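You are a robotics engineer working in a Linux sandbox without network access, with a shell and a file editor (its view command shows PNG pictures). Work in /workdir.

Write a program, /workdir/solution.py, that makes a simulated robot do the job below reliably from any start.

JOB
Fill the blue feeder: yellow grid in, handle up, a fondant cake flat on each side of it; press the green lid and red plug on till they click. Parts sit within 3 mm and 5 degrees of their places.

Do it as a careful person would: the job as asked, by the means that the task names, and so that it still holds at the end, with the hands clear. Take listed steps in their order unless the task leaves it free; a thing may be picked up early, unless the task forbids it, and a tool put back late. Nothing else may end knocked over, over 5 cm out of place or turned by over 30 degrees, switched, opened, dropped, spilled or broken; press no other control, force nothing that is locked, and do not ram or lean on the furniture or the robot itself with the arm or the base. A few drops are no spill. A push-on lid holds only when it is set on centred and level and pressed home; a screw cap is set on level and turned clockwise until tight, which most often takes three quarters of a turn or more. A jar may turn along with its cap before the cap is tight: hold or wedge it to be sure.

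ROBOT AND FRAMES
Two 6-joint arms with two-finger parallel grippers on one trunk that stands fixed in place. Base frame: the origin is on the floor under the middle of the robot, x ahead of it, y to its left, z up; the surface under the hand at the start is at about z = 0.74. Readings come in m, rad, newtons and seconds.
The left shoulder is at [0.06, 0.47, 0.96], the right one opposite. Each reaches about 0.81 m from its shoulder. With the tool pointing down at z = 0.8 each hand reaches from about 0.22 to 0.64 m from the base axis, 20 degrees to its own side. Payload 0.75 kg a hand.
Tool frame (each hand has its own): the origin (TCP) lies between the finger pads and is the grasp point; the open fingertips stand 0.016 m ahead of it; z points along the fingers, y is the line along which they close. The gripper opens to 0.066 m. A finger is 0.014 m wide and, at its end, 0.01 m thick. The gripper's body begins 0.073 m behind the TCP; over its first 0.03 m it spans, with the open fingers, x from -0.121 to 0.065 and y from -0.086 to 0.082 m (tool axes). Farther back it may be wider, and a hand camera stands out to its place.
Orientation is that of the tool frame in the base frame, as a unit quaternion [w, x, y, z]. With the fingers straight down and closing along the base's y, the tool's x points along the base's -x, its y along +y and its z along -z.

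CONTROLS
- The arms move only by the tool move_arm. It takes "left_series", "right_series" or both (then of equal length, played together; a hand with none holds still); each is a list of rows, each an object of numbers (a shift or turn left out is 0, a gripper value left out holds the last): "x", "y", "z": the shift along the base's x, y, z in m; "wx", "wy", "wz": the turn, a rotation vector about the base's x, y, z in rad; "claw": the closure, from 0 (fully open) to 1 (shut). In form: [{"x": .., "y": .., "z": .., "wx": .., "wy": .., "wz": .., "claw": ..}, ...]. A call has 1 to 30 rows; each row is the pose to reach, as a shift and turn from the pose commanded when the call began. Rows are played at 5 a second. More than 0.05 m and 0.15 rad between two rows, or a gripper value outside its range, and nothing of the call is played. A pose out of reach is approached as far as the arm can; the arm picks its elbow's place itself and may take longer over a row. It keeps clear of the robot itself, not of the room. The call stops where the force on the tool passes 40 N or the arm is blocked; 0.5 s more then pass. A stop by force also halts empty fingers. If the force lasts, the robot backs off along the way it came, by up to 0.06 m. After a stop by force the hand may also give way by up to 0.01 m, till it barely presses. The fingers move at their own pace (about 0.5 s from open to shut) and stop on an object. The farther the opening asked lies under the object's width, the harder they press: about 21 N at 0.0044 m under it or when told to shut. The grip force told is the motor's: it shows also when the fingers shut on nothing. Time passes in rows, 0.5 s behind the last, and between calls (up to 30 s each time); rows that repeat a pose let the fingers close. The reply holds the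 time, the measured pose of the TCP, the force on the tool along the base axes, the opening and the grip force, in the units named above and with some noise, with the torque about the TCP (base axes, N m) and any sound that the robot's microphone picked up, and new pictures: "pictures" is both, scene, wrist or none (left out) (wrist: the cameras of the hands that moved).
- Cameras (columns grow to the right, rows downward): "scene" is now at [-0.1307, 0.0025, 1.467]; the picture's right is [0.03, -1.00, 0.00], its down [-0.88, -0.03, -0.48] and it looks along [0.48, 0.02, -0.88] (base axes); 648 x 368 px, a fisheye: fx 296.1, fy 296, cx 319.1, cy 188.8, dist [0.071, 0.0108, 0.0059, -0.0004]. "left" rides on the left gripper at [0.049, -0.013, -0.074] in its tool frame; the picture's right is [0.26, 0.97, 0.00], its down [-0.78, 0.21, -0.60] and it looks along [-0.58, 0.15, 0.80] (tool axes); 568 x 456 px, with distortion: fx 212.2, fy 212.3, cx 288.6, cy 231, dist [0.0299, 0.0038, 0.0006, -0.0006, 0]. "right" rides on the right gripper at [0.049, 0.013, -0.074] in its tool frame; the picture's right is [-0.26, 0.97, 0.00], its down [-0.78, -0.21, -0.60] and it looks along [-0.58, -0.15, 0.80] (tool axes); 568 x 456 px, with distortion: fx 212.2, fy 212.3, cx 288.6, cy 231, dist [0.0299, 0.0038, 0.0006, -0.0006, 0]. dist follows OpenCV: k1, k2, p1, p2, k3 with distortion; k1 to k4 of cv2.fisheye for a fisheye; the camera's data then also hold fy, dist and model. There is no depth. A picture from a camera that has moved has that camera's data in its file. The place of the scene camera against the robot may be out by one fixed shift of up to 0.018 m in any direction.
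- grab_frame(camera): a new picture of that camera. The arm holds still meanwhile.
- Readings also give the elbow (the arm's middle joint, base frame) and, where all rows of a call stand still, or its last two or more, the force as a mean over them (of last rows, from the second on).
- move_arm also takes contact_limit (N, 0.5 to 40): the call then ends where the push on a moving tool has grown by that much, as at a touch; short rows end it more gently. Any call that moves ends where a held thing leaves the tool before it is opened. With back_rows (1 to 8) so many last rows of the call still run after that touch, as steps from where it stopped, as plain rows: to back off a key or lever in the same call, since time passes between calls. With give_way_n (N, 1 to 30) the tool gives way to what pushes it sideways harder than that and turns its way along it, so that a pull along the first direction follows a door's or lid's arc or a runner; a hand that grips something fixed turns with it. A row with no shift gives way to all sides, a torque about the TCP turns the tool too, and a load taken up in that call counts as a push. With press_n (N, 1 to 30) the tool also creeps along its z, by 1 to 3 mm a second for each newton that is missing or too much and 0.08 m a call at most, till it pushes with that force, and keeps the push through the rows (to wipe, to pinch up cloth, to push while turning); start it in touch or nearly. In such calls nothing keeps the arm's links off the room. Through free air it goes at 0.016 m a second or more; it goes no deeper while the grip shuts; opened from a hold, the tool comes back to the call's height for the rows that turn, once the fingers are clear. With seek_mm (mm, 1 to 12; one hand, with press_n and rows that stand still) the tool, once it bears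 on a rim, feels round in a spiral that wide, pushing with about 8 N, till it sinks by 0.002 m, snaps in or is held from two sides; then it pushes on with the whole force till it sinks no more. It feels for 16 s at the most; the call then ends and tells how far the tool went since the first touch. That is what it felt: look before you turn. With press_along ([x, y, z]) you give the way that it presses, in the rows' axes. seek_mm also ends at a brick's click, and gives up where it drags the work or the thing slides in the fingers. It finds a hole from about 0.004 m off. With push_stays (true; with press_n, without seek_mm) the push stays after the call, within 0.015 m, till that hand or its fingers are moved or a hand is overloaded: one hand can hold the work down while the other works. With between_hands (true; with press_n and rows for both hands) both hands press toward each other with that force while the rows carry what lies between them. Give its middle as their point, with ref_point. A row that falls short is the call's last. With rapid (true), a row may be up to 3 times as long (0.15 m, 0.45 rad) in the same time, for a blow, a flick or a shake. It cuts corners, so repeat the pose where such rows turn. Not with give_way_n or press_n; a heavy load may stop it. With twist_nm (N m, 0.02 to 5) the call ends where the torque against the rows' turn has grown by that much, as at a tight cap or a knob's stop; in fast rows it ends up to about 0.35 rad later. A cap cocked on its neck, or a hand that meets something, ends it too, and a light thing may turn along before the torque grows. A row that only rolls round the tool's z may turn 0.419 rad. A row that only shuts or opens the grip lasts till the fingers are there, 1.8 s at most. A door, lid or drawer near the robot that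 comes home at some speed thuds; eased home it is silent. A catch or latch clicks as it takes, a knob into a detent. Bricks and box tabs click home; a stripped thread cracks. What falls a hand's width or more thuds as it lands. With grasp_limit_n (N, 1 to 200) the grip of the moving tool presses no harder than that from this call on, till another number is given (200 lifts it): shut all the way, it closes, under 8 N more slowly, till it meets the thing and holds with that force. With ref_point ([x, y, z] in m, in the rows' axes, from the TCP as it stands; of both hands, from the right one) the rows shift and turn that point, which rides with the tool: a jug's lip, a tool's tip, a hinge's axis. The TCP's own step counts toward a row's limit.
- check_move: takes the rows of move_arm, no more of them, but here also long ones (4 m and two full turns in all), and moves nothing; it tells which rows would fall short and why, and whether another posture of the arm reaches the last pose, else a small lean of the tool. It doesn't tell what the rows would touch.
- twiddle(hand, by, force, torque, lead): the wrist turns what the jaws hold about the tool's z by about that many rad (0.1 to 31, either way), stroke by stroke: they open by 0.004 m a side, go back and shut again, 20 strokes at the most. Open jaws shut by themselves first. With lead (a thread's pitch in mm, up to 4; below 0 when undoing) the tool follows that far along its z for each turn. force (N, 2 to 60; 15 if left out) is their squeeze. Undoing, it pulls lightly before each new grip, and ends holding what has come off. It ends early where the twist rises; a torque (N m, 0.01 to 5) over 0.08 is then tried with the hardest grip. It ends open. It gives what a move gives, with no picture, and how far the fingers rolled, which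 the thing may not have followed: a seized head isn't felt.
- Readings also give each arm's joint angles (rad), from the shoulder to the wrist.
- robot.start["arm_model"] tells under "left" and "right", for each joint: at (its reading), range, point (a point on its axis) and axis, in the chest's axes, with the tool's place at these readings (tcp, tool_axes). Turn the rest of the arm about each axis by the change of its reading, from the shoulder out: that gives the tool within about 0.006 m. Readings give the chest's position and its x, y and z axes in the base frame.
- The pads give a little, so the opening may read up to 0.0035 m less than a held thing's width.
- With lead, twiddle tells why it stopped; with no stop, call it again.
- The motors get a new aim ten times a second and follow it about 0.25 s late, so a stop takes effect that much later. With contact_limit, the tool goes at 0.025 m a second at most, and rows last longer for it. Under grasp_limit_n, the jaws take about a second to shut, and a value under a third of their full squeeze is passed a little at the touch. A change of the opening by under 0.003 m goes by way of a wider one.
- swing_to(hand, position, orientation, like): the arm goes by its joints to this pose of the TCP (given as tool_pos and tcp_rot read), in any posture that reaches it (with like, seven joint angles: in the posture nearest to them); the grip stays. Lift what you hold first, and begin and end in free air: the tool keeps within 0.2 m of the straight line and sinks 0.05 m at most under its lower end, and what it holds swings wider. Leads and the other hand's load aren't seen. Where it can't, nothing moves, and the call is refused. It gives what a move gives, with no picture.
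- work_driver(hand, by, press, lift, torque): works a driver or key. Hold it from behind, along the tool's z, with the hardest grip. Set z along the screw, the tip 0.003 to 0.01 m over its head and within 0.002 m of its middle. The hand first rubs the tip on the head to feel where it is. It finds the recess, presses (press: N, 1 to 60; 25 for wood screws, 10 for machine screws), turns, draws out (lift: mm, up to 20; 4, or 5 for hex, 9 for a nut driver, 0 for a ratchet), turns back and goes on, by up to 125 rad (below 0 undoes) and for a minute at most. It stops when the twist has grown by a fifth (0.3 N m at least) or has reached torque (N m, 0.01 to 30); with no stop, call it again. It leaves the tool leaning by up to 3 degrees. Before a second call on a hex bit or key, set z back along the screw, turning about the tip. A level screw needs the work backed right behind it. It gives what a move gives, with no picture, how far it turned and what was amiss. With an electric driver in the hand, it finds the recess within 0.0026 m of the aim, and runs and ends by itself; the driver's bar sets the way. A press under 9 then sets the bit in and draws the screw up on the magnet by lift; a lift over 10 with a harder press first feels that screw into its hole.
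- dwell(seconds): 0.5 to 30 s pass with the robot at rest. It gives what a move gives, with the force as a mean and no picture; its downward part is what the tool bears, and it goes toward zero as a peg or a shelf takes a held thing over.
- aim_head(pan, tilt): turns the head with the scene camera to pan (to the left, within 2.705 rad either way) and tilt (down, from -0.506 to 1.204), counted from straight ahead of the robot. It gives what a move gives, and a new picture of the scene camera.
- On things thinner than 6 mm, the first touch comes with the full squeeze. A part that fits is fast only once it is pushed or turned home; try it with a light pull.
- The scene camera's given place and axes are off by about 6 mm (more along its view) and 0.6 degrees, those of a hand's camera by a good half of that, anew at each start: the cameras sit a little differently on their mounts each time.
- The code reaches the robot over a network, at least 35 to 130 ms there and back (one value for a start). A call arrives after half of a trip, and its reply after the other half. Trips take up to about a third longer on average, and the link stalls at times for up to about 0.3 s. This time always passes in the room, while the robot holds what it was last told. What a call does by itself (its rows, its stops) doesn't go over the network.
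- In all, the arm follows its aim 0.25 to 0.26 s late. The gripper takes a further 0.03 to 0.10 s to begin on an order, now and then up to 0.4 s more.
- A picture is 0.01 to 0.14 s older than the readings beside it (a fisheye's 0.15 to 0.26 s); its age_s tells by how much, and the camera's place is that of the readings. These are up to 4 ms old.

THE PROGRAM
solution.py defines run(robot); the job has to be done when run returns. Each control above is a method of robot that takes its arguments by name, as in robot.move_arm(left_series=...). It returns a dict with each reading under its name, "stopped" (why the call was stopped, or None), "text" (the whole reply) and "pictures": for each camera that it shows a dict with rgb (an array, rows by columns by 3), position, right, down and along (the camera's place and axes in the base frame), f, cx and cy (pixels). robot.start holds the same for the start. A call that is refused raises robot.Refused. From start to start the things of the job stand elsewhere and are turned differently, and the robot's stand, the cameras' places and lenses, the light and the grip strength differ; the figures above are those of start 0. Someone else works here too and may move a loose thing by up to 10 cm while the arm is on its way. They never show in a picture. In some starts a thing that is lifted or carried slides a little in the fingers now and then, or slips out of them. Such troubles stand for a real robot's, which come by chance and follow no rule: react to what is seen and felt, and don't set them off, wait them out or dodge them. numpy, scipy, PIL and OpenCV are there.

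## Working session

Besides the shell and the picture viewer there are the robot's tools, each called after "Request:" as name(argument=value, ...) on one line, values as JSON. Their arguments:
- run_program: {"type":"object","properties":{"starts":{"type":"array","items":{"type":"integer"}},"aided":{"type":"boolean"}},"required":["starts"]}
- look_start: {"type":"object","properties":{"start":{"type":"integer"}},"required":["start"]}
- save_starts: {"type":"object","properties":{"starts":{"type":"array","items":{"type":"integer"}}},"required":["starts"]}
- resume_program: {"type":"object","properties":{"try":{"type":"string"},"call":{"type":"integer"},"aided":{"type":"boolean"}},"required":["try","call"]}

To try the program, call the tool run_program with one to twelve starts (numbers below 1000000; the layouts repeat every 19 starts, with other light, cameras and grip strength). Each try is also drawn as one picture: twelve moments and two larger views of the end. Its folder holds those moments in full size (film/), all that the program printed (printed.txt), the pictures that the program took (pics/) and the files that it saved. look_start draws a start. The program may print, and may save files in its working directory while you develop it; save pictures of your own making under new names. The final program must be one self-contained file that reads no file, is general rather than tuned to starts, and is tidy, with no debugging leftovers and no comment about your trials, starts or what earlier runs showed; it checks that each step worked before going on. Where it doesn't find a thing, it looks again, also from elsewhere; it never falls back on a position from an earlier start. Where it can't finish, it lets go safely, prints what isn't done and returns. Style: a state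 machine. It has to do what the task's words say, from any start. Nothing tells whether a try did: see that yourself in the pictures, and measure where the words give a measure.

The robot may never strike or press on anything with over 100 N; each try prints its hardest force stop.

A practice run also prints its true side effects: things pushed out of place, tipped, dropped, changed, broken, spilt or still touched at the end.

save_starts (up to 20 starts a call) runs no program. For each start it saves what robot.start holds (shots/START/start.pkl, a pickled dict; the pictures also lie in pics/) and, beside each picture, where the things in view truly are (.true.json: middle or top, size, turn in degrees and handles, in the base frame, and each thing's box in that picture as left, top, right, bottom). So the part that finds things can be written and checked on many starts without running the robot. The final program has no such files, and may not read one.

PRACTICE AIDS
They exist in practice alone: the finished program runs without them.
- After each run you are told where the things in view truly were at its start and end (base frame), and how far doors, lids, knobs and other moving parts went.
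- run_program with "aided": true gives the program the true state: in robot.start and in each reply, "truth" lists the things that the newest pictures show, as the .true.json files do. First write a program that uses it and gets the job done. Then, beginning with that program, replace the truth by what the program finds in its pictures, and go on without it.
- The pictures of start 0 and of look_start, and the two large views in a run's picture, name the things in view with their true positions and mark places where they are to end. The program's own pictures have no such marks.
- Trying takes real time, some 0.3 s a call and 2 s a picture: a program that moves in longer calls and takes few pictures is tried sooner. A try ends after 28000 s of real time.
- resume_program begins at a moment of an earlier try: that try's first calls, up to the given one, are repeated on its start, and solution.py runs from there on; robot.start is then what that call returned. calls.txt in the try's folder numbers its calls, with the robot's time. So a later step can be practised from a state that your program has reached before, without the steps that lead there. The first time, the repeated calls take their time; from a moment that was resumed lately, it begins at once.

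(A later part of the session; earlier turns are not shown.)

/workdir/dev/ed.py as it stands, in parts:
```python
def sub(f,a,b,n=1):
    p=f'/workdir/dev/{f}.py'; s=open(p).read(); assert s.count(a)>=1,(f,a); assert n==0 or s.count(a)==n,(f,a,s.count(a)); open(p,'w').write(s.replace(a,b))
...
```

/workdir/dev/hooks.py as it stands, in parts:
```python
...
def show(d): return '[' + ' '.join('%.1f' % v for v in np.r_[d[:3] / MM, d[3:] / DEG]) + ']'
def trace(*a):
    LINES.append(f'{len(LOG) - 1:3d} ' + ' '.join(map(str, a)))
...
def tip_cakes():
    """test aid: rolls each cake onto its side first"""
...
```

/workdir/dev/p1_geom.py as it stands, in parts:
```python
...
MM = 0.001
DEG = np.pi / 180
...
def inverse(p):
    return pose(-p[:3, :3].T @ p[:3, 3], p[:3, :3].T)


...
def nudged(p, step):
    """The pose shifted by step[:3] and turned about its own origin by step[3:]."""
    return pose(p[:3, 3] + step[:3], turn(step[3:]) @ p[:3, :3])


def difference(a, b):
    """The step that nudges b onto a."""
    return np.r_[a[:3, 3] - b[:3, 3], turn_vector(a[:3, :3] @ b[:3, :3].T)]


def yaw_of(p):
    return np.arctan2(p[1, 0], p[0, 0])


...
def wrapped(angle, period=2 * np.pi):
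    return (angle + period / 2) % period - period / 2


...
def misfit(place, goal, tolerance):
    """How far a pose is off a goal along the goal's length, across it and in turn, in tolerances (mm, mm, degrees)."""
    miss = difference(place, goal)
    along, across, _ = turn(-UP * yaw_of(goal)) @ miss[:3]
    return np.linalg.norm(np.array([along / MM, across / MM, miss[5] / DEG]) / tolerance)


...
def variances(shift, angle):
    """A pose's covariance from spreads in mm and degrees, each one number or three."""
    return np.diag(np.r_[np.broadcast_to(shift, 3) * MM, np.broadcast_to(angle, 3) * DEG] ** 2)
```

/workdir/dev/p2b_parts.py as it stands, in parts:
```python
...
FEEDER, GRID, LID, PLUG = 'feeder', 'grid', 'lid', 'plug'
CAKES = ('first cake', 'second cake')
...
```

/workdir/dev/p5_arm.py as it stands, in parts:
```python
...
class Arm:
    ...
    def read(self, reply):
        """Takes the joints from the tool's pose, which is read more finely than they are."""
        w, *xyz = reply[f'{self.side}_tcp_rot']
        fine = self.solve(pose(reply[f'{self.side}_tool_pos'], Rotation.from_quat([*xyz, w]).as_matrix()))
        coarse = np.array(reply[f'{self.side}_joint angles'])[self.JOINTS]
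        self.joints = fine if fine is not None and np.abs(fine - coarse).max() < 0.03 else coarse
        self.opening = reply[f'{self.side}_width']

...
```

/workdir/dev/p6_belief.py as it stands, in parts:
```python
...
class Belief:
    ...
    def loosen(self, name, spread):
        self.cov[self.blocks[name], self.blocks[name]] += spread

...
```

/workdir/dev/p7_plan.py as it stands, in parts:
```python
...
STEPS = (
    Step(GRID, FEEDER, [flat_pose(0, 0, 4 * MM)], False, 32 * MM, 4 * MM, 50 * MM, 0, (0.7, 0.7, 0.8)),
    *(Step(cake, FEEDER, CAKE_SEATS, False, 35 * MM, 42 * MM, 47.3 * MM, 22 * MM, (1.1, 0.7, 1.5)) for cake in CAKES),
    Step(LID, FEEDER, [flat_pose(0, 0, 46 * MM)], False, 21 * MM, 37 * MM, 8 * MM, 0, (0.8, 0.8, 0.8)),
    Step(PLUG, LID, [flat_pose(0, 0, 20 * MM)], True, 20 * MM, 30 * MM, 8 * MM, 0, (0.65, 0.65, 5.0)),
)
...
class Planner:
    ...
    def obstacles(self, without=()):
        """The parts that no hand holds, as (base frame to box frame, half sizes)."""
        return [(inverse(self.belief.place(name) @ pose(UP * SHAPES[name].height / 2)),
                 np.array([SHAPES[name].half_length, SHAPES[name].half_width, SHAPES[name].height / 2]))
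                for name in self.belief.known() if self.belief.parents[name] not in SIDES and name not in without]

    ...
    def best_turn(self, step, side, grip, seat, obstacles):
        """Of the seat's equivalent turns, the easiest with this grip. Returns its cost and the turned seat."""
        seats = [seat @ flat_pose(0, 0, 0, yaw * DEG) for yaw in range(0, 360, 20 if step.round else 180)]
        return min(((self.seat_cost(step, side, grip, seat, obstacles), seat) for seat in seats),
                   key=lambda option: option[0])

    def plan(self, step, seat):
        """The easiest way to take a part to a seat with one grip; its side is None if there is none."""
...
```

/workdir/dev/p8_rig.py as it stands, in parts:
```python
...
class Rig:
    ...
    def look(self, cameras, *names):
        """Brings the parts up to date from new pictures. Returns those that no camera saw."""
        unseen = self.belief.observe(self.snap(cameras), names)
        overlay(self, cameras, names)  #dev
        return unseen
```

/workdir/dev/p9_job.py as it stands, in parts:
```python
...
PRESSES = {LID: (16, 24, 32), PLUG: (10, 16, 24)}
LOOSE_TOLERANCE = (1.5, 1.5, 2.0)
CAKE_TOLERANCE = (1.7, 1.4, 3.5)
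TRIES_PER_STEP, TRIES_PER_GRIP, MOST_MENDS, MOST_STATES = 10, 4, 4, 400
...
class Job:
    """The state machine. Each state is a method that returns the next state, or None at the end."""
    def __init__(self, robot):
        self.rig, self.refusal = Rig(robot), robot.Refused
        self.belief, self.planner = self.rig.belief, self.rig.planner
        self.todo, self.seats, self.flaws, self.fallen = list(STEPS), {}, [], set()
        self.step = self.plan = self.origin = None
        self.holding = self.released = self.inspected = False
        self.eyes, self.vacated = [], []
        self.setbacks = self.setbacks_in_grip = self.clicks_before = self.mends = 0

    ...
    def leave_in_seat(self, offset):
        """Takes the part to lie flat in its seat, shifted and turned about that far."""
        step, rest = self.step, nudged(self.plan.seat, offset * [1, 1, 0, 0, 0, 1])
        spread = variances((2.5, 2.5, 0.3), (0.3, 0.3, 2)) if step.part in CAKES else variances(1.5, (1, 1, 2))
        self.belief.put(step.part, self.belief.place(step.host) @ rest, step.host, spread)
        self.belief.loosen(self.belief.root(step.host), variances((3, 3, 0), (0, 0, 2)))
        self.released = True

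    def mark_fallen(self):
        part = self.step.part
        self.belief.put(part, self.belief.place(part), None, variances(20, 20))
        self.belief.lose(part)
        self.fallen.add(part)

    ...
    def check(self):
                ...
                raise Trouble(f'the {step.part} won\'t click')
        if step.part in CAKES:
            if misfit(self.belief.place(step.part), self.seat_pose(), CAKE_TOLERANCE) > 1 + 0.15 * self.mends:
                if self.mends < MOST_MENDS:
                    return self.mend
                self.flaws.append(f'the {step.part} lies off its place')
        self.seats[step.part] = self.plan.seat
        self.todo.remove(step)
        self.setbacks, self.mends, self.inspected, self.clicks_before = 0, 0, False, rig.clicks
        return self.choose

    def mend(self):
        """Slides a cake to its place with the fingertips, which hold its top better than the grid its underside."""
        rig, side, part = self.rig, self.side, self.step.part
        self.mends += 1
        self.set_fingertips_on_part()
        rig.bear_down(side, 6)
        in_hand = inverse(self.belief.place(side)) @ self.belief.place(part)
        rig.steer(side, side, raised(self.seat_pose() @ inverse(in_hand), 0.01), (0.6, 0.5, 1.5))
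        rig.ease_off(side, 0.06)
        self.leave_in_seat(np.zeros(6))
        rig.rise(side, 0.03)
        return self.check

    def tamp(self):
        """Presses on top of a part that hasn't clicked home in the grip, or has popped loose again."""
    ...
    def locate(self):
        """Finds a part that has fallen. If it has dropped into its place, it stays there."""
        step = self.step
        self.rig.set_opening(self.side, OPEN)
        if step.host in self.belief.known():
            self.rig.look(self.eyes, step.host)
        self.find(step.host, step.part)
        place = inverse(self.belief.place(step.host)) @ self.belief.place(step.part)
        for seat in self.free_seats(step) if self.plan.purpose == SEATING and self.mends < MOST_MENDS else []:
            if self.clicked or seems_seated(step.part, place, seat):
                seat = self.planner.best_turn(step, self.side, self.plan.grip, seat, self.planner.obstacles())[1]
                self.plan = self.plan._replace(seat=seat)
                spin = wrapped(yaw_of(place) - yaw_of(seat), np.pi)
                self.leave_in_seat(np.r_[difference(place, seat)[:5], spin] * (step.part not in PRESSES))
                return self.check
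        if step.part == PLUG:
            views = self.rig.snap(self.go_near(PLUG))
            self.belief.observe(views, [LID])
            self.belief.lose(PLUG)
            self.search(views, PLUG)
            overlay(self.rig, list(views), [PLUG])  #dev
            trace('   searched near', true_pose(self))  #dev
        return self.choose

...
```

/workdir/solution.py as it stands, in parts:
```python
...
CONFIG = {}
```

```bash
cd /workdir; cat dev/p7_plan.py dev/p8_rig.py
```

```text
# ------------------------------------------------------------------ planning

Step = collections.namedtuple('Step', 'part host seats round grip_height grip_width entry drop tolerance')
CAKE_SEATS = [flat_pose(0, side * 31.5 * MM, 6.7 * MM) for side in (-1, 1)]
STEPS = (
    Step(GRID, FEEDER, [flat_pose(0, 0, 4 * MM)], False, 32 * MM, 4 * MM, 50 * MM, 0, (0.7, 0.7, 0.8)),
    *(Step(cake, FEEDER, CAKE_SEATS, False, 35 * MM, 42 * MM, 47.3 * MM, 22 * MM, (1.1, 0.7, 1.5)) for cake in CAKES),
    Step(LID, FEEDER, [flat_pose(0, 0, 46 * MM)], False, 21 * MM, 37 * MM, 8 * MM, 0, (0.8, 0.8, 0.8)),
    Step(PLUG, LID, [flat_pose(0, 0, 20 * MM)], True, 20 * MM, 30 * MM, 8 * MM, 0, (0.65, 0.65, 5.0)),
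)
SEATING, RIGHTING, ROLLING = 'seating', 'righting', 'rolling'  # the last two are for parts that have fallen over
# Pick and grip are the hand's poses in the part's frame, before and after the pads have squared the part up.
Plan = collections.namedtuple('Plan', 'cost purpose side pick grip seat')
NO_PLAN = Plan(np.inf, None, None, None, None, None)
BACK_OF_BENCH, BACK_HEIGHT = 0.68, 1.0
CLUTTER_HEIGHT = 0.022
FOLDED = np.array([-0.2, 1.8])  # the shoulder and the elbow of an arm that is drawn in
TILTS = (0, 10, -10, *range(15, 70, 5), *range(-20, -70, -10))  # of a hand against the part that it grips
SKEWS = (0, 6, -6, 12, -12)  # the same, sideways, for a part at the edge of the arm's reach


def hand_rotation(heading, tilt):
    """Fingers down, leaning by tilt toward the heading, with the camera behind them."""
    return turn(UP * heading) @ turn([0, -tilt, 0]) @ np.diag([-1.0, 1.0, -1.0])


def touching(point, rotation):
    """The pose of a hand, so turned, whose fingertips rest on that point."""
    tips = FINGERTIPS @ rotation.T
    return pose(point - tips[tips[:, 2].argmin()], rotation)


def tilt_cost(degrees):
    """Leaning backward brings the long side of the gripper down, so that is the last resort."""
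    return (degrees / 14) ** 2 + 40 * (degrees < -27)


def hand_balls(opening):
    """Balls (x, y, z, radius) that enclose a hand from a little behind its fingertips, in its frame."""
    half = opening / MM / 2
    chains = [((0, side * (half + 7), -20, 10), (0, side * (half + 14), -65, 18), 3) for side in (-1, 1)] + [
        ((-4, -68, -102, 20), (-4, 68, -102, 20), 5), ((42, 0, -100, 21), (-55, 0, -120, 25), 2),
        ((-98, 0, -115, 30), (-4, 0, -140, 42), 2), ((-4, 0, -175, 40), (-4, 0, -210, 40), 2)]
    return np.vstack([np.linspace(*chain) for chain in chains]) * MM


def finger_points(opening):
    """Points on the ends of the open fingers, in the hand's frame."""
    half = opening / MM / 2
    return np.array([(x, side * (half + y), z) for side in (-1, 1) for x in (-7, 0, 7)
                     for y, z in ((0, 6), (2, 6), (4, 6), (6, 6), (8, 6), (10, 6), (12, -2), (14, -10))]) * MM


def moved_balls(place, balls):
    return np.c_[apply(place, balls[:, :3]), balls[:, 3]]


def gap_between(balls, others):
    return (np.linalg.norm(balls[:, None, :3] - others[:, :3], axis=2) - balls[:, 3:] - others[:, 3]).min()


def hidden(eye, points, balls):
    """The share of the points that the balls hide from the eye."""
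    lines = np.linspace(eye, points, 30)[:-2, :, None]
    return (np.linalg.norm(lines - balls[:, :3], axis=3) < balls[:, 3]).any((0, 2)).mean()


class Planner:
    """Chooses grips, viewpoints and paths from what is believed of the scene."""

    def __init__(self, belief):
        self.belief, self.arms = belief, belief.arms

    def strain(self, side, joints):
        """How awkward a posture is; infinite if the arm can't work in it."""
        if joints is None:
            return np.inf
        arm = self.arms[side]
        stretch = np.linalg.norm(arm.wrist(arm.forward(joints)) - arm.shoulder)
        margin = min((joints - arm.limits[:, 0]).min(), (arm.limits[:, 1] - joints).min())
        if stretch > 0.598 or joints[4] < 0.22 or margin < 0.05:
            return np.inf
        excess = np.array([(stretch - 0.55) / 0.02, (stretch - 0.58) / 0.003,
                           (0.6 - joints[4]) / 0.15, (0.3 - margin) / 0.1])
        return (np.maximum(excess, 0) ** 2).sum() + 0.3 * joints[3] ** 2

    def balls(self, side, joints, opening=OPEN):
        """Balls round a hand, its forearm and what it holds."""
        arm, hand = self.arms[side], self.belief.hand_at(side, joints)
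        forearm = np.linspace(arm.wrist(arm.forward(joints)), arm.elbow(joints), 6)[1:]
        groups = [moved_balls(hand, hand_balls(opening)), np.c_[forearm, np.full(5, 0.042)]]
        for name in self.belief.held_by(side):
            shape = SHAPES[name]
            base = [(x * shape.half_length, y * shape.half_width, 0, 0) for x in (-1, 0, 1) for y in (-1, 0, 1)]
            groups.append(moved_balls(hand @ self.belief.values[name], np.array(base)))
        return np.vstack(groups)

    def obstacles(self, without=()):
        """The parts that no hand holds, as (base frame to box frame, half sizes)."""
        return [(inverse(self.belief.place(name) @ pose(UP * SHAPES[name].height / 2)),
                 np.array([SHAPES[name].half_length, SHAPES[name].half_width, SHAPES[name].height / 2]))
                for name in self.belief.known() if self.belief.parents[name] not in SIDES and name not in without]

    @staticmethod
    def gap(balls, obstacles, floor=TABLE):
        """The least distance from the balls to the obstacles, the table and the robot's own platform."""
        centres = balls[:, :3]
        gaps = [centres[:, 2] - floor, np.maximum(centres[:, 0] - PLATFORM_EDGE, centres[:, 2] - PLATFORM_TOP)]
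        for to_box, half in obstacles:
            beyond = np.abs(apply(to_box, centres)) - half
            gaps.append(np.linalg.norm(np.maximum(beyond, 0), axis=1) + np.minimum(beyond.max(1), 0))
        return (np.min(gaps, axis=0) - balls[:, 3]).min()

    @staticmethod
    def overhang(balls):
        """How far the balls reach to the back of the bench, where tall things may stand."""
        return max(0.0, np.minimum(balls[:, 0] - BACK_OF_BENCH, BACK_HEIGHT - balls[:, 2]).max() + 0.03)

    def effort(self, side, hand, opening, obstacles, rise):
        """The cost of working with the hand at that pose and of coming down to it from above."""
        cost = max(self.strain(side, self.belief.joints_for(side, raised(hand, up))) for up in (0, rise))
        cost += tilt_cost(-np.arcsin(hand[2, 0]) / DEG) / 2
        if np.isfinite(cost):
            balls = moved_balls(hand, hand_balls(opening))
            gap = self.gap(balls[[1, 2, *range(4, len(balls))]], obstacles)
            cost += (max(0, 0.02 - gap) / 0.005) ** 2 + (self.overhang(balls) / 0.02) ** 2 if gap > 0 else np.inf
        return cost

    def pick_cost(self, step, side, pick, obstacles):
        hand = self.belief.place(step.part) @ pick
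        if hand[2, 2] > -0.4 or abs(hand[2, 1]) > 0.55:
            return np.inf
        cost = (hand[2, 1] / 0.2) ** 2 + self.effort(side, hand, step.grip_width + 0.016, obstacles, 0.06)
        if np.isfinite(cost):
            tips = apply(hand, finger_points(step.grip_width + 0.012))
            cost += np.inf if (self.belief.heights(tips, step.part) > tips[:, 2]).any() else 0
        return cost

    def seat_cost(self, step, side, grip, seat, obstacles):
        hand = raised(self.belief.place(step.host) @ seat @ grip, step.drop)
        return self.effort(side, hand, step.grip_width, obstacles, step.entry + 0.03 - step.drop)

    def cost(self, step, plan):
        obstacles = self.obstacles([step.part])
        return (self.pick_cost(step, plan.side, plan.pick, obstacles)
                + self.seat_cost(step, plan.side, plan.grip, plan.seat, obstacles))

    def best_turn(self, step, side, grip, seat, obstacles):
        """Of the seat's equivalent turns, the easiest with this grip. Returns its cost and the turned seat."""
        seats = [seat @ flat_pose(0, 0, 0, yaw * DEG) for yaw in range(0, 360, 20 if step.round else 180)]
        return min(((self.seat_cost(step, side, grip, seat, obstacles), seat) for seat in seats),
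                   key=lambda option: option[0])

    def plan(self, step, seat):
        """The easiest way to take a part to a seat with one grip; its side is None if there is none."""
        obstacles, best = self.obstacles([step.part]), NO_PLAN
        headings, skews = (range(0, 360, 15), [0]) if step.part in (LID, PLUG) else ((0, 180), SKEWS)
        ways = list(itertools.product(headings, skews))
        for tilt, side in itertools.product(TILTS, SIDES):
            grips = [pose(UP * step.grip_height, hand_rotation(heading * DEG, tilt * DEG)) for heading, _ in ways]
            picks = [nudged(grip, np.eye(6)[3] * skew * DEG) for grip, (_, skew) in zip(grips, ways)]
            costs = [self.pick_cost(step, side, pick, obstacles) + (skew / 3) ** 2
                     for pick, (_, skew) in zip(picks, ways) if tilt_cost(tilt) < best.cost]
            for index in np.argsort(costs)[:1 if step.round else None]:
                if costs[index] < best.cost:
                    cost, turned = self.best_turn(step, side, grips[index], seat, obstacles)
                    if costs[index] + cost < best.cost:
                        best = Plan(costs[index] + cost, SEATING, side, picks[index], grips[index], turned)
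        return best

    def righting(self, step, spots):
        """The easiest way to set the plug, which has fallen over, down at one of the spots and nearer to upright."""
        obstacles, best = self.obstacles([PLUG]), NO_PLAN
        steepest = min(lean_of(self.belief.place(PLUG)) - 30 * DEG, 113 * DEG)
        grips = [pose(UP * 12 * MM, hand_rotation(heading * DEG, tilt * DEG))
                 for heading in range(0, 360, 15) for tilt in range(-180, 180, 5)]
        for side in SIDES:
            picks = [(self.pick_cost(step, side, grip, obstacles), grip) for grip in grips]
            picks = [(cost, grip) for cost, grip in picks if cost < best.cost]
            for tilt in range(-35, 55, 5) if picks else ():
                hands = [pose((*spot[:2, 3], TABLE + 15 * MM), hand_rotation(heading * DEG, tilt * DEG))
                         for spot in spots for heading in range(0, 360, 30)]
                efforts = [self.effort(side, hand, step.grip_width, obstacles, 0.04) for hand in hands]
                for cost, grip in picks:
                    rest = hands[np.argmin(efforts)] @ inverse(grip)
                    cost += min(efforts) + lean_of(rest) / (2 * DEG)
                    if lean_of(rest) < steepest and cost < best.cost:
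                        seat = inverse(self.belief.place(step.host)) @ self.belief.let_down(PLUG, rest)
                        best = Plan(cost, RIGHTING, side, grip, grip, seat)
        return best

    def rolling(self, step):
        """The easiest way to roll a cake over from its side: a fingertip draws its top along from pick to grip."""
        obstacles, best, place = self.obstacles([step.part]), NO_PLAN, self.belief.place(step.part)
        middle, seat = apply(place, UP * SHAPES[step.part].height / 2), inverse(self.belief.place(step.host)) @ place
        top = np.r_[middle[:2], self.belief.top(step.part)]
        for tilt, side, heading, way in itertools.product(TILTS, SIDES, (0, 180), (-1, 1)):
            rotation = hand_rotation(yaw_of(place) + heading * DEG, tilt * DEG)
            ahead = way * rotation[:, 1]
            start = touching(top + ahead * (13.5 * MM - OPEN / 2), rotation)
            end = nudged(start, np.r_[ahead * 38 * MM - UP * 8 * MM, 0, 0, 0])
            cost = self.effort(side, end, OPEN, obstacles, 0.04) + 20 * (ahead[0] < -0.5 and middle[0] < 0.36)
            if cost < best.cost:
                landing = np.array([middle + place[:3, 0] * x + ahead * y
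                                    for x in np.linspace(-0.05, 0.05, 11) for y in np.linspace(0.02, 0.08, 7)])
                cost += 200 * (self.belief.heights(landing, step.part) > middle[2] - 15 * MM).mean()
                cost += self.pick_cost(step, side, inverse(place) @ start, obstacles)
                if cost < best.cost:
                    best = Plan(cost, ROLLING, side, inverse(place) @ start, inverse(place) @ end, seat)
        return best

    def viewpoint(self, side, target, others):
        """Joints from which that hand's camera sees round the target, clear of the other arm's balls; or None."""
        centre, obstacles, options = target[:3, 3], self.obstacles(), []
        rim = apply(target, [(x, y, 0) for x in (-0.058, 0, 0.058) for y in (-0.066, 0, 0.066)])
        foot, head = rim * [1, 1, 0] + UP * TABLE, self.belief.camera('scene')[:3, 3]
        for distance, elevation, heading in itertools.product((0.22, 0.26, 0.3, 0.35), (32, 42, 52), range(0, 360, 15)):
            elevation, heading = elevation * DEG, heading * DEG
            eye = centre - distance * turn(UP * heading) @ [np.cos(elevation), 0, -np.sin(elevation)]
            rotation = hand_rotation(heading, 76 * DEG - elevation)
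            joints = self.belief.joints_for(side, pose(eye - rotation @ self.belief.mounts[side][:3, 3], rotation))
            cost = 0.3 * self.strain(side, joints)
            if np.isfinite(cost):
                balls = self.balls(side, joints)
                room = min(gap_between(balls, others), self.gap(balls, obstacles, TABLE + CLUTTER_HEIGHT))
                if room > 0.035 and not self.overhang(balls):
                    behind = np.isfinite(PLATFORM.hit(eye, unit(foot - eye))[0]).mean()
                    cost += 8 * (hidden(eye, rim, others) + behind) + 4 * hidden(head, rim, balls)
                    cost += (distance / 0.12) ** 2 + (max(0, 0.06 - room) / 0.015) ** 2
                    cost += np.cos(2 * (heading - yaw_of(target))) ** 2 + abs(elevation / DEG - 42) / 15
                    options.append((cost + (np.abs(joints - self.arms[side].joints).max() > 0.15), joints))
        return min(options, key=lambda option: option[0])[1] if options else None

    def lifted(self, side, path):
        """The path, lifted at the shoulder wherever it would come near something on the bench."""
        obstacles, shoulder, lifts = self.obstacles(), np.eye(6)[1], np.zeros(len(path))
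        for index, joints in enumerate(path):
            while lifts[index] < 0.7:
                balls = self.balls(side, joints - shoulder * lifts[index])
                if self.gap(balls, obstacles, TABLE + CLUTTER_HEIGHT) > 0.022 and self.overhang(balls) < 0.015:
                    break
                lifts[index] += 0.015
        apart = np.abs(np.subtract.outer(np.arange(len(path)), np.arange(len(path))))
        lifts = (lifts - 0.025 * np.maximum(apart - 1, 0)).max(1)
        return [*(path - np.outer(lifts, shoulder)), path[-1]]

    def route(self, side, goal):
        """A path in joints to the goal, swung outward or drawn in if the other arm is in the way; or None."""
        start, partner = self.arms[side].joints, self.balls(other(side), self.arms[other(side)].joints)

        def room(joints):
            return gap_between(self.balls(side, joints), partner)

        def detour(joints, kind):
            if kind == 3:
                return np.r_[joints[0], (joints[1:3] + FOLDED) / 2, joints[3:]]
            return joints - np.eye(6)[0] * np.clip(joints[0] + 0.3, 0, 0.35 * kind)

        if room(goal) < 0.025:
            return None
        needed = min(0.04, room(start) - 0.004, room(goal) - 0.004)
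        for leave, arrive in sorted(itertools.product(range(4), repeat=2), key=sum):
            corners = [start, detour(start, leave), detour(goal, arrive), goal]
            legs = [np.linspace(a, b, int(np.ceil(np.abs(b - a).max() / 0.06)), endpoint=False)
                    for a, b in zip(corners, corners[1:])]
            path = self.lifted(side, np.vstack([*legs, goal]))
            if min(map(room, path)) > needed:
                return path
        return None

# ------------------------------------------------------------------ moving and looking

class Trouble(Exception):
    """Something that makes the present try at a step pointless."""


class Rig:
    """Moves the arms by their joints, making up for friction, and keeps the belief up to date."""

    ROW = np.array([0.025, 0.09])  # the longest shift and turn of a row

    def __init__(self, robot):
        self.robot = robot
        self.arms = {side: Arm(side, robot.start) for side in SIDES}
        self.belief = Belief(self.arms)
        self.planner = Planner(self.belief)
        self.whites, self.views, self.calibrated, self.stirred = {}, {}, set(), set()
        self.clicks = 0  # how many parts were heard to click home and not to pop loose again
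        self._take(robot.start)
        self.belief.set_scene_camera(self.views['scene'].read_pose)
        self.calibrate()

    def _take(self, reply):
        for side, arm in self.arms.items():
            before = arm.joints
            arm.read(reply)
            self.belief.doubt_arm(side, DRIFT * np.sqrt(np.abs(arm.joints - before).max()))
        self.views = {camera: View(picture, self.whites.get(camera))
                      for camera, picture in (reply.get('pictures') or {}).items()}
        self.whites.update({camera: view.white for camera, view in self.views.items()})
        heard = ' '.join(re.findall('heard:(.*)', reply['text']))
        self.clicks += len(re.findall('snap|click', heard)) - heard.count('pop')
        return reply

    def calibrate(self):
        """Finds where the hand cameras sit, if that isn't known yet and the newest pictures show it."""
        for side in set(SIDES) & set(self.views) - self.calibrated:
            mount = calibrate_mount(self.views[side], side, self.arms[side].opening)
            trace('mount', side, mount is not None)  #dev
            if mount is not None:
                self.belief.set_mount(side, mount)
                self.calibrated.add(side)

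    def aim_head(self, pan, tilt):
        self._take(self.robot.aim_head(pan=pan, tilt=tilt))
        self.belief.set_scene_camera(self.views['scene'].read_pose)
        return {'scene': self.views['scene']}

    # -- moving

    def _command(self, side, aims, slack=0.045):
        """Commands these joints, one row each."""
        arm = self.arms[side]
        origin = arm.forward(arm.joints + arm.play)
        self.stirred.add(side)
        for first in range(0, len(aims), 30):
            tools = [arm.forward(aim) for aim in aims[first:first + 30]]
            rows = [dict(zip(('x', 'y', 'z', 'wx', 'wy', 'wz'), map(float, difference(tool, origin))))
                    for tool in tools]
            reply = self._take(self.robot.move_arm(**{side + '_series': rows}))
            stopped = reply['stopped'] or ('out of reach' in reply['text'] and f'the {side} arm is at a limit')
            origin = tools[-1]
            arm.play = aims[first:first + 30][-1] - arm.joints
            if stopped or np.linalg.norm(origin[:3, 3] - arm.forward(arm.joints)[:3, 3]) > slack:
                arm.play, arm.ways = arm.play * (not stopped), np.zeros(6)
                raise Trouble(stopped or f'the {side} arm fell short')

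    def follow(self, side, path, pace=1.0):
        """Takes the arm through these readings of its joints, to within a few millimetres."""
        arm = self.arms[side]
        joints, play, aims = arm.joints, arm.play, []
        for goal in path:
            change = goal - joints
            lead = np.where(np.abs(change) > 1e-3, np.sign(change) * PLAY, play)
            step = difference(arm.forward(goal + lead), arm.forward(joints + play))
            count = np.ceil(max(*np.linalg.norm(step.reshape(2, 3), axis=1) / self.ROW / pace,
                                np.abs(change).max() / 0.12, 1))
            aims += list(np.linspace(joints + play, goal + lead, int(count) + 1)[1:])
            joints, play = goal, lead
        last = aims[-2] if len(aims) > 1 else arm.joints + arm.play
        self._command(side, aims[:-1] + [0.25 * last + 0.75 * aims[-1], aims[-1]])
        arm.play, arm.ways = play, np.sign(play)

    def joints_for(self, side, hand):
        joints = self.belief.joints_for(side, hand)
        if joints is None:
            raise Trouble(f'a pose is out of reach of the {side} hand')
        return joints

    def glide(self, side, hand):
        """Takes the hand to a pose along a straight line."""
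        start = self.belief.place(side)
        step = difference(hand, start)
        parts = np.linspace(0, 1, 2 + int(np.linalg.norm(step[:3]) / 0.02))[1:]
        self.follow(side, [self.joints_for(side, nudged(start, step * part)) for part in parts], 0.5)

    def rise(self, side, height):
        """Lifts the hand: straight up if the arm reaches there, else by the shoulder."""
        above = raised(self.belief.place(side), height)
        if self.belief.joints_for(side, above) is None:
            self.follow(side, [self.arms[side].joints - np.eye(6)[1] * height / 0.6], 0.5)
        else:
            self.glide(side, above)

    def steer(self, side, name, goal, tolerance):
        """Lowers a hand, or the part that it holds, onto a pose in short steps, till it is there or bears on something.

        The wrist makes up for the way the shoulder and the elbow stick and slip.
        """
        arm, commanded, clicks = self.arms[side], self.belief.place(name)[2, 3], self.clicks
        steps = []  #dev
        for _ in range(30):
            here, hand = self.belief.place(name), self.belief.place(side)
            miss, off = difference(goal, here), misfit(here, goal, tolerance)
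            steps.append(f'{off:.1f}/{-miss[2] / MM:.0f}')  #dev
            down = min(-miss[2], 4 * MM) * (-miss[2] > 1.5 * MM and off < 2.5)
            if (not down and off < 1) or commanded < here[2, 3] - 18 * MM or self.clicks > clicks:
                break
            change = self.joints_for(side, raised(hand, -down)) - self.joints_for(side, hand)
            change[3:] += 0.75 * np.linalg.solve(arm.slopes(here)[[0, 1, 5], 3:], miss[[0, 1, 5]])
            ways = np.sign(change) * (np.abs(change) > 1e-3)
            kick, arm.ways = PLAY * np.repeat([0.7, 0.45], 3) * (ways - arm.ways), ways
            self._command(side, [arm.joints + arm.play + change + kick])
            commanded -= down
        trace('   steer', *steps, show(difference(self.belief.place(name), goal)))  #dev

    def bring(self, side, name, goal, tolerance):
        """Brings a hand, or the part that it holds, to a pose from above."""
        for _ in range(2):
            miss = difference(goal, self.belief.place(name))
            if sideways(miss) > 3 * MM or leaning(miss) > 1.8 * DEG or miss[2] > 2.5 * MM:
                height = np.clip(-miss[2] - 10 * MM, 9 * MM, None)
                self.glide(side, raised(goal, height) @ inverse(self.belief.place(name)) @ self.belief.place(side))
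        self.steer(side, name, goal, tolerance)

    def parking(self, side):
        sign = 1 if side == 'left' else -1
        return self.joints_for(side, pose((0.36, 0.55 * sign, 0.98), hand_rotation(-sign * 30 * DEG, 0)))

    def travel(self, side, goal):
        """Goes round the parts and the other arm to a posture; the other arm makes way if it must."""
        path = self.planner.route(side, goal)
        aside = self.planner.route(other(side), self.parking(other(side))) if path is None else None
        if aside is not None:
            self.follow(other(side), aside)
            path = self.planner.route(side, goal)
        if path is None:
            raise Trouble('the arms are in each other\'s way')
        self.follow(side, path)

    def park(self, side):
        if np.abs(self.parking(side) - self.arms[side].joints).max() > 0.15:
            self.travel(side, self.parking(side))

    def set_opening(self, side, opening):
        if abs(opening - self.arms[side].opening) > 1 * MM:
            self._take(self.robot.move_arm(**{side + '_series': [{'claw': float(np.clip(1 - opening / OPEN, 0, 1))}]}))

    def bend(self, side, force):
        """How far the joints have to be commanded ahead for the hand to push straight down with that force."""
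        return -force * self.arms[side].slopes(self.belief.place(side))[2] / STIFFNESS

    def bear_down(self, side, force):
        """Builds up that push gently and holds it for a moment."""
        arm, bend = self.arms[side], self.bend(side, force)
        shares = *np.linspace(0, 1, 9)[1:], 1, 1, 1
        self._command(side, [arm.joints + arm.play + bend * share for share in shares], slack=np.inf)
        trace('   press', force, LOG[-1][2][side + '_contact_force'], LOG[-1][2][side + '_tool_pos'])  #dev

    def ease_off(self, side, lift=0.0):
        """Takes the push off all joints, and then turns the shoulder alone up by lift, which drags nothing along."""
        arm = self.arms[side]
        easing = np.linspace(arm.joints + arm.play, arm.joints, 7)[1:]
        lifting = [arm.joints - np.eye(6)[1] * angle for angle in np.arange(0, lift, 0.015)]
        self._command(side, [*easing, *lifting], slack=np.inf)
        arm.ways = np.zeros(6)

    # -- looking

    def snap(self, cameras):
        """Takes new pictures with these cameras, the arms at rest."""
        hands = [camera for camera in cameras if camera in SIDES]
        which = 'wrist' if 'scene' not in cameras else 'both' if hands else 'scene'
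        rows = {side + '_series': [{'z': 0.0}] for side in hands or SIDES[:1]}
        self._take(self.robot.move_arm(**rows, pictures=which))
        self.belief.loosen('scene', variances(0.1, 0.01))
        for side in SIDES:
            self.belief.doubt_arm(side, BACKLASH * (1 if side in self.stirred else 0.15))
        self.stirred.clear()
        return {camera: self.views[camera] for camera in cameras}

    def look(self, cameras, *names):
        """Brings the parts up to date from new pictures. Returns those that no camera saw."""
        unseen = self.belief.observe(self.snap(cameras), names)
        overlay(self, cameras, names)  #dev
        return unseen
```

```bash
cd /workdir; cat dev/hooks.py dev/build.py dev/ed.py dev/tr.sh dev/fin.py
```

```text
# ------------------------------------------------------------------ development hooks
import pickle, traceback, os, json
LOG, LINES, NOTES, JOB, DROPS = [], [], [], [], {}
TN = {'fondant feeder': FEEDER, 'bee grid': GRID, 'feeder lid': LID, 'vent plug': PLUG, 'fondant cake': 'cake'}
def show(d): return '[' + ' '.join('%.1f' % v for v in np.r_[d[:3] / MM, d[3:] / DEG]) + ']'
def trace(*a):
    LINES.append(f'{len(LOG) - 1:3d} ' + ' '.join(map(str, a)))
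def frozen(job):
    j = {k: v for k, v in vars(job).items() if k not in ('rig', 'refusal', 'belief', 'planner', 'todo', 'step', 'plan', 'resume', 'state_name')}
    return pickle.dumps(dict(job=j, todo=[s.part for s in job.todo], step=job.step and job.step.part, plan=job.plan and tuple(job.plan),
        rig={k: getattr(job.rig, k) for k in ('whites', 'calibrated', 'stirred', 'clicks')},
        belief={k: v for k, v in vars(job.belief).items() if k not in ('arms', 'last')},
        arms={s: (a.play, a.ways) for s, a in job.rig.arms.items()}))
def thaw(job, data):
    d, by = pickle.loads(data), {s.part: s for s in STEPS}
    vars(job).update(d['job']); vars(job.rig).update(d['rig']); vars(job.belief).update(d['belief'])
    job.todo, job.step, job.plan = [by[p] for p in d['todo']], by.get(d['step']), d['plan'] and Plan(*d['plan'])
    for s, a in job.rig.arms.items(): a.play, a.ways = d['arms'][s]
def checkpoint(job, state):
    JOB[:] = [job]; job.state_name = state.__name__
    LOG[-1][3].setdefault('states', []).append((state.__name__, frozen(job)))
def note(camera, name, s, surprise):
    NOTES.append(name if camera == '?' else f'{camera[0]}{camera[-1]*(camera[-1]==chr(33))}:{name[:4]} ' + (f'{s.support:.2f}/{s.edges}/{surprise:.0f}' if s else '-'))
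def overlay(rig, cameras, names):
    trace('   see', '  '.join(NOTES)); NOTES.clear()
    b = rig.belief
    LOG[-1][3].update(bodies={c: [(n, p) for n, (_, p) in zip(*b.bodies(c))] for c in cameras},
                      places={n: b.place(n) for n in [*b.known(), *SIDES]}, names=names,
                      belief=pickle.dumps((b.values, b.parents, b.mounts, b.cov)), lost=set(b.lost))
def true_pose(job):
    T = LOG[-1][2].get('truth')
    if not T or not job.step: return ''
    p = job.belief.place(job.step.part); c = apply(p, UP * SHAPES[job.step.part].height / 2)
    return 'EST %s tilt %.0f TRUE %s' % (np.round(c * 1e3), np.arccos(min(1, p[2, 2])) / DEG, sorted({(*(round(v * 1e3) for v in t['centre']), t.get('tilt')) for t in T if TN.get(t['name'], '-') in job.step.part}))
def true_offset(job):
    T = LOG[-1][2].get('truth')
    if not T: return ''
    hosts = [t for t in T if TN.get(t['name']) == job.step.host]
    parts = [t for t in T if TN.get(t['name'], '-') in job.step.part]
    if not hosts or not parts: return ''
    h, mine = hosts[0], job.belief.place(job.step.host)
    yaw = yaw_of(mine) + wrapped(h['yaw'] * DEG - yaw_of(mine), np.pi) if job.step.host == FEEDER else yaw_of(mine)
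    offs = [turn(-UP * yaw) @ (np.array(p['centre']) - h['centre']) - job.plan.seat[:3, 3] * [1, 1, 0] for p in parts]
    k = int(np.argmin([np.hypot(*o[:2]) for o in offs]))
    return 'TRUE %.1f %.1f z%.0f yaw%.0f feeder %s' % (*offs[k][:2] / MM, parts[k]['centre'][2] * 1e3, wrapped(parts[k]['yaw'] * DEG - yaw, np.pi) / DEG, [round(c * 1e3) for c in h['centre']])
class Recorder:
    def __init__(s, robot):
        s._r, s.start, s.Refused = robot, robot.start, robot.Refused
        s.rng = np.random.default_rng(int(abs(robot.start['left_contact_force'][0] * 977 + robot.start['right_joint angles'][0] * 1e4)) + CONFIG.get('seed', 0))
    def drop(s, kw):
        """test aid: opens the fingers part of the way through a move"""
        job = JOB[0] if JOB else None
        if not (job and job.holding and CONFIG.get('drops')) or job.plan.purpose != SEATING: return None
        part, key = job.step.part, job.side + '_series'
        if part not in DROPS: DROPS[part] = list(CONFIG['drops'].get(part.split()[-1], []))
        rows = kw.get(key)
        if not DROPS[part] or not rows or 'wx' not in rows[-1]: return None
        when = DROPS[part][0]
        if when == 'any': when = DROPS[part][0] = s.rng.choice(['late', 'late', 'travel', 'over', 'near'])
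        if job.state_name != ('carry' if when in ('late', 'travel') else 'align' if when == 'over' else 'lower' + '_cake' * (part in CAKES)): return None
        DROPS[part].pop(0)
        cut = int(len(rows) * s.rng.uniform(*{'late': (0.7, 1.0), 'travel': (0.1, 0.7)}.get(when, (0, 0)))) + 1
        claw = float(1 - (job.step.grip_width + 0.008) / OPEN)
        rows = [dict(r) for r in rows[:cut]]; rows[-1]['claw'] = claw
        rows += [dict(rows[-1])] * 2
        trace('   DROP', part, when, cut, len(kw[key]))
        s._r.move_arm(**{key: rows[-30:]}); LOG.append(('move_arm', {key: rows}, LOG[-1][2], {}))
        return {key: [{'claw': 1.0}, {'claw': 1.0}]}
    def __getattr__(s, name):
        def call(**kw):
            if LOG[-1][2]['t'] > CONFIG.get('cap', 1500): raise RuntimeError('dev time cap')
            dropped = name == 'move_arm' and s.drop(kw)
            rep = getattr(s._r, name)(**(dropped or kw))
            if dropped: rep = dict(rep, stopped='dropped for the test'); s.resync = True
            LOG.append((name, kw, rep, {}))
            extra = [l for l in rep['text'].split('\n') if not l.startswith(('left', 'right', 'chest', 'head', 't:', 'stops so far'))]
            if extra: trace('   TEXT', ' | '.join(extra)[:300])
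            return rep
        return call
def tip_cakes():
    """test aid: rolls each cake onto its side first"""
    plain, done, tips = Job.choose, set(), []
    def choose(self):
        state = plain(self)
        if state == self.approach and self.step.part in CAKES and self.step.part not in done:
            tips.append(self.step.part)
            if tips.count(self.step.part) >= CONFIG['tip']: done.add(self.step.part)
            plan = self.planner.rolling(self.step); self.setbacks = 0
            if self.plan.purpose != ROLLING: plan = plan._replace(**{k: nudged(getattr(plan, k), np.r_[unit(plan.grip[:3, 3] - plan.pick[:3, 3]) * 2 * MM, 0, 0, 0]) for k in ('pick', 'grip')}) if plan.side else plan
            if plan.side: self.plan = plan; trace('   DROP tip', self.step.part)
        return state
    Job.choose = choose
def run(robot):
    if CONFIG.get('tip'): tip_cakes()
    rec = Recorder(robot)
    try:
        if 'resume' in CONFIG:
            folder, call = CONFIG['resume'][:2]
            old = pickle.load(open(f'/workdir/runs/{folder}/log.pkl', 'rb'))
            LOG.extend([old[0]] + [(n, k, {**r, 'pictures': {}}, {}) for n, k, r, _ in old[1:call]] + [('resume', {}, robot.start, {})])
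            rec.start = old[0][2]
            job = Job(rec)
            for a in job.rig.arms.values(): a.read(robot.start)
            job.resume, data = [st for st in old[call][3]['states'] if st[0] == CONFIG['resume'][2]][0]
            thaw(job, data); del old
            exec(CONFIG.get('patch', ''))
        else:
            LOG.append(('start', {}, robot.start, {}))
            job = Job(rec)
            job.todo = [s for s in STEPS if s.part in CONFIG.get('todo', SHAPES)]
            exec(CONFIG.get('patch', ''))
        job.run()
    except Exception:
        trace(traceback.format_exc()); print(traceback.format_exc()[-600:])
    finally:
        open('trace.txt', 'w').write('\n'.join(LINES) + '\n')
        pickle.dump(LOG, open('log.pkl', 'wb'))
        print('t', LOG[-1][2]['t'], '; '.join(l.split('FINAL offset')[1] for l in LINES if 'FINAL' in l))
import sys,re
parts=('p1_geom','p2_shapes','p2b_parts','p3_view','p4_search','p5_arm','p6_belief','p7_plan','p8_rig','p9_job')
src='\n'.join(open(f'/workdir/dev/{f}.py').read() for f in parts)
if 'final' in sys.argv: src=''.join(l for l in src.splitlines(True) if not l.rstrip().endswith('#dev'))
else: src+=open('/workdir/dev/hooks.py').read()+'CONFIG = '+(sys.argv[1] if len(sys.argv)>1 else '{}')+'\n'
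compile(src,'solution','exec')
open('/workdir/solution.py','w').write(src); print(len(src.splitlines()),'lines')
def sub(f,a,b,n=1):
    p=f'/workdir/dev/{f}.py'; s=open(p).read(); assert s.count(a)>=1,(f,a); assert n==0 or s.count(a)==n,(f,a,s.count(a)); open(p,'w').write(s.replace(a,b))
def between(f,a,b,new):
    p=f'/workdir/dev/{f}.py'; s=open(p).read(); i=s.index(a); j=len(s) if b is None else s.index(b,i); open(p,'w').write(s[:i]+new+s[j:])
#!/bin/bash
# brief trace of a run
grep -E "DROP|TROUBLE|TEXT|FINAL|searched|plan |Traceback|Error|== (mend|set_down|give_up|inspect)" /workdir/runs/$1/trace.txt | cut -c1-${2:-200}
exec(open('/workdir/dev/lib.py').read())
# true places of grid and cakes in the feeder, averaged over the looks after both cakes are in
for run in sys.argv[1:]:
    log=pickle.load(open(f'{run}/log.pkl','rb')); rows=[]; lidstep=False
    for i,(n,kw,rep,ex) in enumerate(log):
        for st,d in ex.get('states',[]): lidstep|=pickle.loads(d)['step']==LID
        T=rep.get('truth') or []
        F=[t for t in T if t['name']=='fondant feeder']; C={tuple(t['centre']):t for t in T if t['name']=='fondant cake'}
        if lidstep and F and len(C)==2:
            f=F[0]; R=turn(-UP*f['yaw']*DEG)
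            o=sorted([(*(R@(np.array(c)-f['centre']))*1e3,wrapped((t['yaw']-f['yaw'])*DEG,np.pi)/DEG) for c,t in C.items()],key=lambda r:r[1]); rows.append((i,np.array(o)))
    print(run,len(rows),*[f'| call {i}: '+' '.join('(%.1f %.1f %.0f %.0f)'%tuple(r) for r in o) for i,o in ([rows[0],rows[-1]] if rows else [])])
```

```bash
cd /workdir; cp -r dev dev_bak8; cat > /tmp/e1.py <<'EOF'
exec(open('/workdir/dev/ed.py').read())
sub('p9_job',"CAKE_TOLERANCE = (1.7, 1.4, 3.5)","CAKE_TOLERANCE = (1.5, 1.1, 3.0)")
sub('p9_job',"self.holding = self.released = self.inspected = False","self.holding = self.released = self.inspected = self.reviewed = False")
sub('p9_job','''    def mark_fallen(self):
''','''    def adopt_seat(self, seat):
        """Goes on as if the working hand had just set the part into that seat, where it lies."""
        step = self.step
        place = inverse(self.belief.place(step.host)) @ self.belief.place(step.part)
        seat = self.planner.best_turn(step, self.side, self.plan.grip, seat, self.planner.obstacles())[1]
        self.plan = self.plan._replace(seat=seat)
        spin = wrapped(yaw_of(place) - yaw_of(seat), np.pi)
        self.leave_in_seat(np.r_[difference(place, seat)[:5], spin] * (step.part not in PRESSES))

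    def mark_fallen(self):
''')
sub('p9_job','''                seat = self.planner.best_turn(step, self.side, self.plan.grip, seat, self.planner.obstacles())[1]
                self.plan = self.plan._replace(seat=seat)
                spin = wrapped(yaw_of(place) - yaw_of(seat), np.pi)
                self.leave_in_seat(np.r_[difference(place, seat)[:5], spin] * (step.part not in PRESSES))
                return self.check
''','''                self.adopt_seat(seat)
                return self.check
''')
sub('p9_job','''        self.setbacks, self.mends, self.inspected, self.clicks_before = 0, 0, False, rig.clicks
        return self.choose
''','''        self.setbacks, self.mends, self.inspected, self.clicks_before = 0, 0, False, rig.clicks
        return self.review if set(CAKES) <= set(self.seats) and not self.reviewed else self.choose

    def review(self):
        """Makes sure that the earlier cake has stayed in its place while the later one went in."""
        self.reviewed = True
        earlier = next(step for step in STEPS if step.part in CAKES and step is not self.step)
        self.belief.loosen(earlier.part, variances((2, 2, 0), (0, 0, 2)))
        unseen = self.rig.look(self.eyes, earlier.part)
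        seat = self.belief.place(FEEDER) @ self.seats[earlier.part]
        trace('FINAL offset review', unseen, show(difference(inverse(self.belief.place(FEEDER)) @ self.belief.place(earlier.part), self.seats[earlier.part])), round(misfit(self.belief.place(earlier.part), seat, CAKE_TOLERANCE), 2))  #dev
        if unseen or misfit(self.belief.place(earlier.part), seat, CAKE_TOLERANCE) < 1.9:
            return self.choose
        self.step, self.todo = earlier, [earlier, *self.todo]
        self.adopt_seat(self.seats.pop(earlier.part))
        return self.check
''')
sub('hooks','''def run(robot):
    if CONFIG.get('tip'): tip_cakes()
''','''def misplace_cake():
    """test aid: sets the earlier cake off its place"""
    plain, true = Job.choose, {}
    def choose(self):
        for part in list(true):
            if part in self.seats: self.seats[part] = true.pop(part)
        state = plain(self)
        if state == self.approach and self.step.part in CAKES and not set(CAKES) & set(self.seats):
            true[self.step.part] = self.plan.seat
            self.plan = self.plan._replace(seat=nudged(self.plan.seat, np.array(CONFIG['misplace']) * np.repeat([MM, DEG], 3)))
        return state
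    Job.choose = choose
def run(robot):
    if CONFIG.get('misplace'): misplace_cake()
    if CONFIG.get('tip'): tip_cakes()
''')
EOF
python3 /tmp/e1.py && python3 dev/build.py "{'misplace':(1,4,0,0,0,2),'todo':['grid','first cake','second cake']}"
```

```text
2154 lines
```

Request:
run_program(starts=[206,207], aided=true)

```text
start 206: the program ran to its end; ended at 439 s after 196 calls; force stops 0; side effects: none; picture: runs/034_start206/film.png
truly, at the start (base frame, m): fondant feeder middle [0.471, 0.065, 0.767], turned -72.0 degrees; bee grid middle [0.416, 0.218, 0.762], turned -90.0 degrees; fondant cake middle [0.412, 0.389, 0.759], turned -153.0 degrees; fondant cake middle [0.531, 0.343, 0.759], turned -105.0 degrees; feeder lid middle [0.459, -0.095, 0.754], turned -86.0 degrees; vent plug middle [0.485, -0.204, 0.751], turned -117.0 degrees; kitchen scale middle [0.44, -0.335, 0.749], turned -90.0 degrees; marker pen middle [0.63, 0.13, 0.749], turned -82.0 degrees; kitchen scale tare button middle [0.364, -0.39, 0.759], slid to -0.0 (shut 0.0, open 0.002); silicone spatula middle [0.66, 0.36, 0.746], turned -86.0 degrees; top wax paper sheet middle [0.714, -0.193, 0.741]; middle wax paper sheet middle [0.713, -0.195, 0.741]; bottom wax paper sheet middle [0.712, -0.197, 0.74]
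truly, at the end (base frame, m): fondant feeder middle [0.471, 0.065, 0.767], turned -72.0 degrees; bee grid middle [0.471, 0.065, 0.766], turned 108.0 degrees; fondant cake middle [0.501, 0.075, 0.766], turned -71.0 degrees; fondant cake middle [0.442, 0.054, 0.766], turned 108.0 degrees; feeder lid middle [0.459, -0.095, 0.754], turned -86.0 degrees; vent plug middle [0.485, -0.204, 0.751], turned -117.0 degrees; kitchen scale tare button middle [0.364, -0.39, 0.759], slid to -0.0 (shut 0.0, open 0.002); kitchen scale middle [0.44, -0.335, 0.749], turned -90.0 degrees; wire bow middle [0.648, 0.7, 0.75], turned -90.0 degrees
truly, parts that move: kitchen scale tare button slides from 0 (shut) to 2 (open) mm: -0 at the start, -0 to -0 on the way, -0 at the end; opened carton front flap turns from 0 (shut) to 150 (open) degrees: -0 at the start, -0 to -0 on the way, -0 at the end; opened carton left flap turns from 0 (shut) to 150 (open) degrees: -0 at the start, -0 to -0 on the way, -0 at the end
approach: the second cake isn't where it was
approach: the second cake isn't where it was
approach: the second cake isn't where it was
The feeder is filled and shut.
t 439.3  grid [-0.4 -0.4 0.7 0.1 0.2 0.0] TRUE 0.0 0.0 z767 yaw0 feeder [471, 65, 767];  first cake [1.6 2.3 -0.2 0.0 0.1 -1.3] TRUE 1.9 2.5 z766 yaw1 feeder [471, 65, 767];  first cake [-1.1 -0.1 -0.0 0.1 -0.0 -0.9] TRUE -1.0 0.2 z766 yaw2 feeder [471, 65, 767];  second cake [1.0 -0.1 -0.1 -0.1 -0.0 -0.3] TRUE 1.5 0.5 z766 yaw0 feeder [471, 65, 767];  review [] [0.3 3.7 -0.1 0.1 -0.0 1.2] 3.38;  first cake [0.4 3.5 -0.0 0.1 -0.0 1.1] TRUE 0.0 4.2 z766 yaw2 feeder [471, 65, 767];  first cake [-0.1 0.4 -0.1 0.0 -0.0 0.6] TRUE -0.2 0.1 z766 yaw1 feeder [471, 65, 767]

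start 207: the program ran to its end; ended at 313 s after 174 calls; force stops 0; side effects: none; picture: runs/034_start207/film.png
truly, at the start (base frame, m): fondant feeder middle [0.383, -0.04, 0.767], turned -85.0 degrees; bee grid middle [0.378, 0.121, 0.762], turned 30.0 degrees; fondant cake middle [0.346, 0.316, 0.759], turned 17.0 degrees; fondant cake middle [0.48, 0.284, 0.759], turned 124.0 degrees; feeder lid middle [0.384, -0.228, 0.754], turned -105.0 degrees; vent plug middle [0.529, -0.085, 0.751], turned 105.0 degrees; kitchen scale middle [0.39, -0.435, 0.749], turned -90.0 degrees; silicone spatula middle [0.61, 0.26, 0.746], turned -86.0 degrees; marker pen middle [0.58, 0.03, 0.749], turned -82.0 degrees; kitchen scale tare button middle [0.314, -0.49, 0.759], slid to -0.0 (shut 0.0, open 0.002); top wax paper sheet middle [0.664, -0.293, 0.741]; middle wax paper sheet middle [0.663, -0.295, 0.741]; bottom wax paper sheet middle [0.662, -0.297, 0.74]
truly, at the end (base frame, m): fondant feeder middle [0.382, -0.038, 0.767], turned -84.0 degrees; bee grid middle [0.382, -0.039, 0.766], turned 95.0 degrees; fondant cake middle [0.351, -0.041, 0.766], turned 96.0 degrees; fondant cake middle [0.413, -0.036, 0.766], turned -84.0 degrees; feeder lid middle [0.384, -0.228, 0.754], turned -105.0 degrees; vent plug middle [0.529, -0.085, 0.751], turned 105.0 degrees; kitchen scale tare button middle [0.314, -0.49, 0.759], slid to -0.0 (shut 0.0, open 0.002); kitchen scale middle [0.39, -0.435, 0.749], turned -90.0 degrees; wire bow middle [0.598, 0.6, 0.75], turned -90.0 degrees
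truly, parts that move: kitchen scale tare button slides from 0 (shut) to 2 (open) mm: -0 at the start, -0 to -0 on the way, -0 at the end; opened carton front flap turns from 0 (shut) to 150 (open) degrees: -0 at the start, -0 to -0 on the way, -0 at the end; opened carton left flap turns from 0 (shut) to 150 (open) degrees: -0 at the start, -0 to -0 on the way, -0 at the end
The feeder is filled and shut.
t 312.8  grid [0.9 -0.2 0.5 -0.0 -0.1 -0.1] TRUE 1.0 -0.1 z767 yaw-1 feeder [382, -38, 767];  first cake [-0.8 -0.6 -0.1 -0.0 -0.1 -0.4] TRUE -0.9 -0.7 z766 yaw1 feeder [382, -38, 767];  second cake [0.3 0.0 -0.1 -0.1 0.0 0.1] TRUE 1.3 -0.5 z766 yaw0 feeder [382, -38, 767];  review [] [0.1 3.4 -0.3 -0.0 -0.0 1.7] 3.12;  first cake [0.1 3.6 -0.3 -0.0 0.0 1.8] TRUE 0.1 3.3 z766 yaw1 feeder [382, -38, 767];  first cake [1.6 1.2 -0.2 -0.0 -0.1 1.3] TRUE 1.8 1.1 z766 yaw1 feeder [382, -38, 767];  first cake [0.1 0.1 -0.2 -0.0 -0.1 0.5] TRUE -0.3 0.4 z766 yaw0 feeder [382, -38, 767]
```

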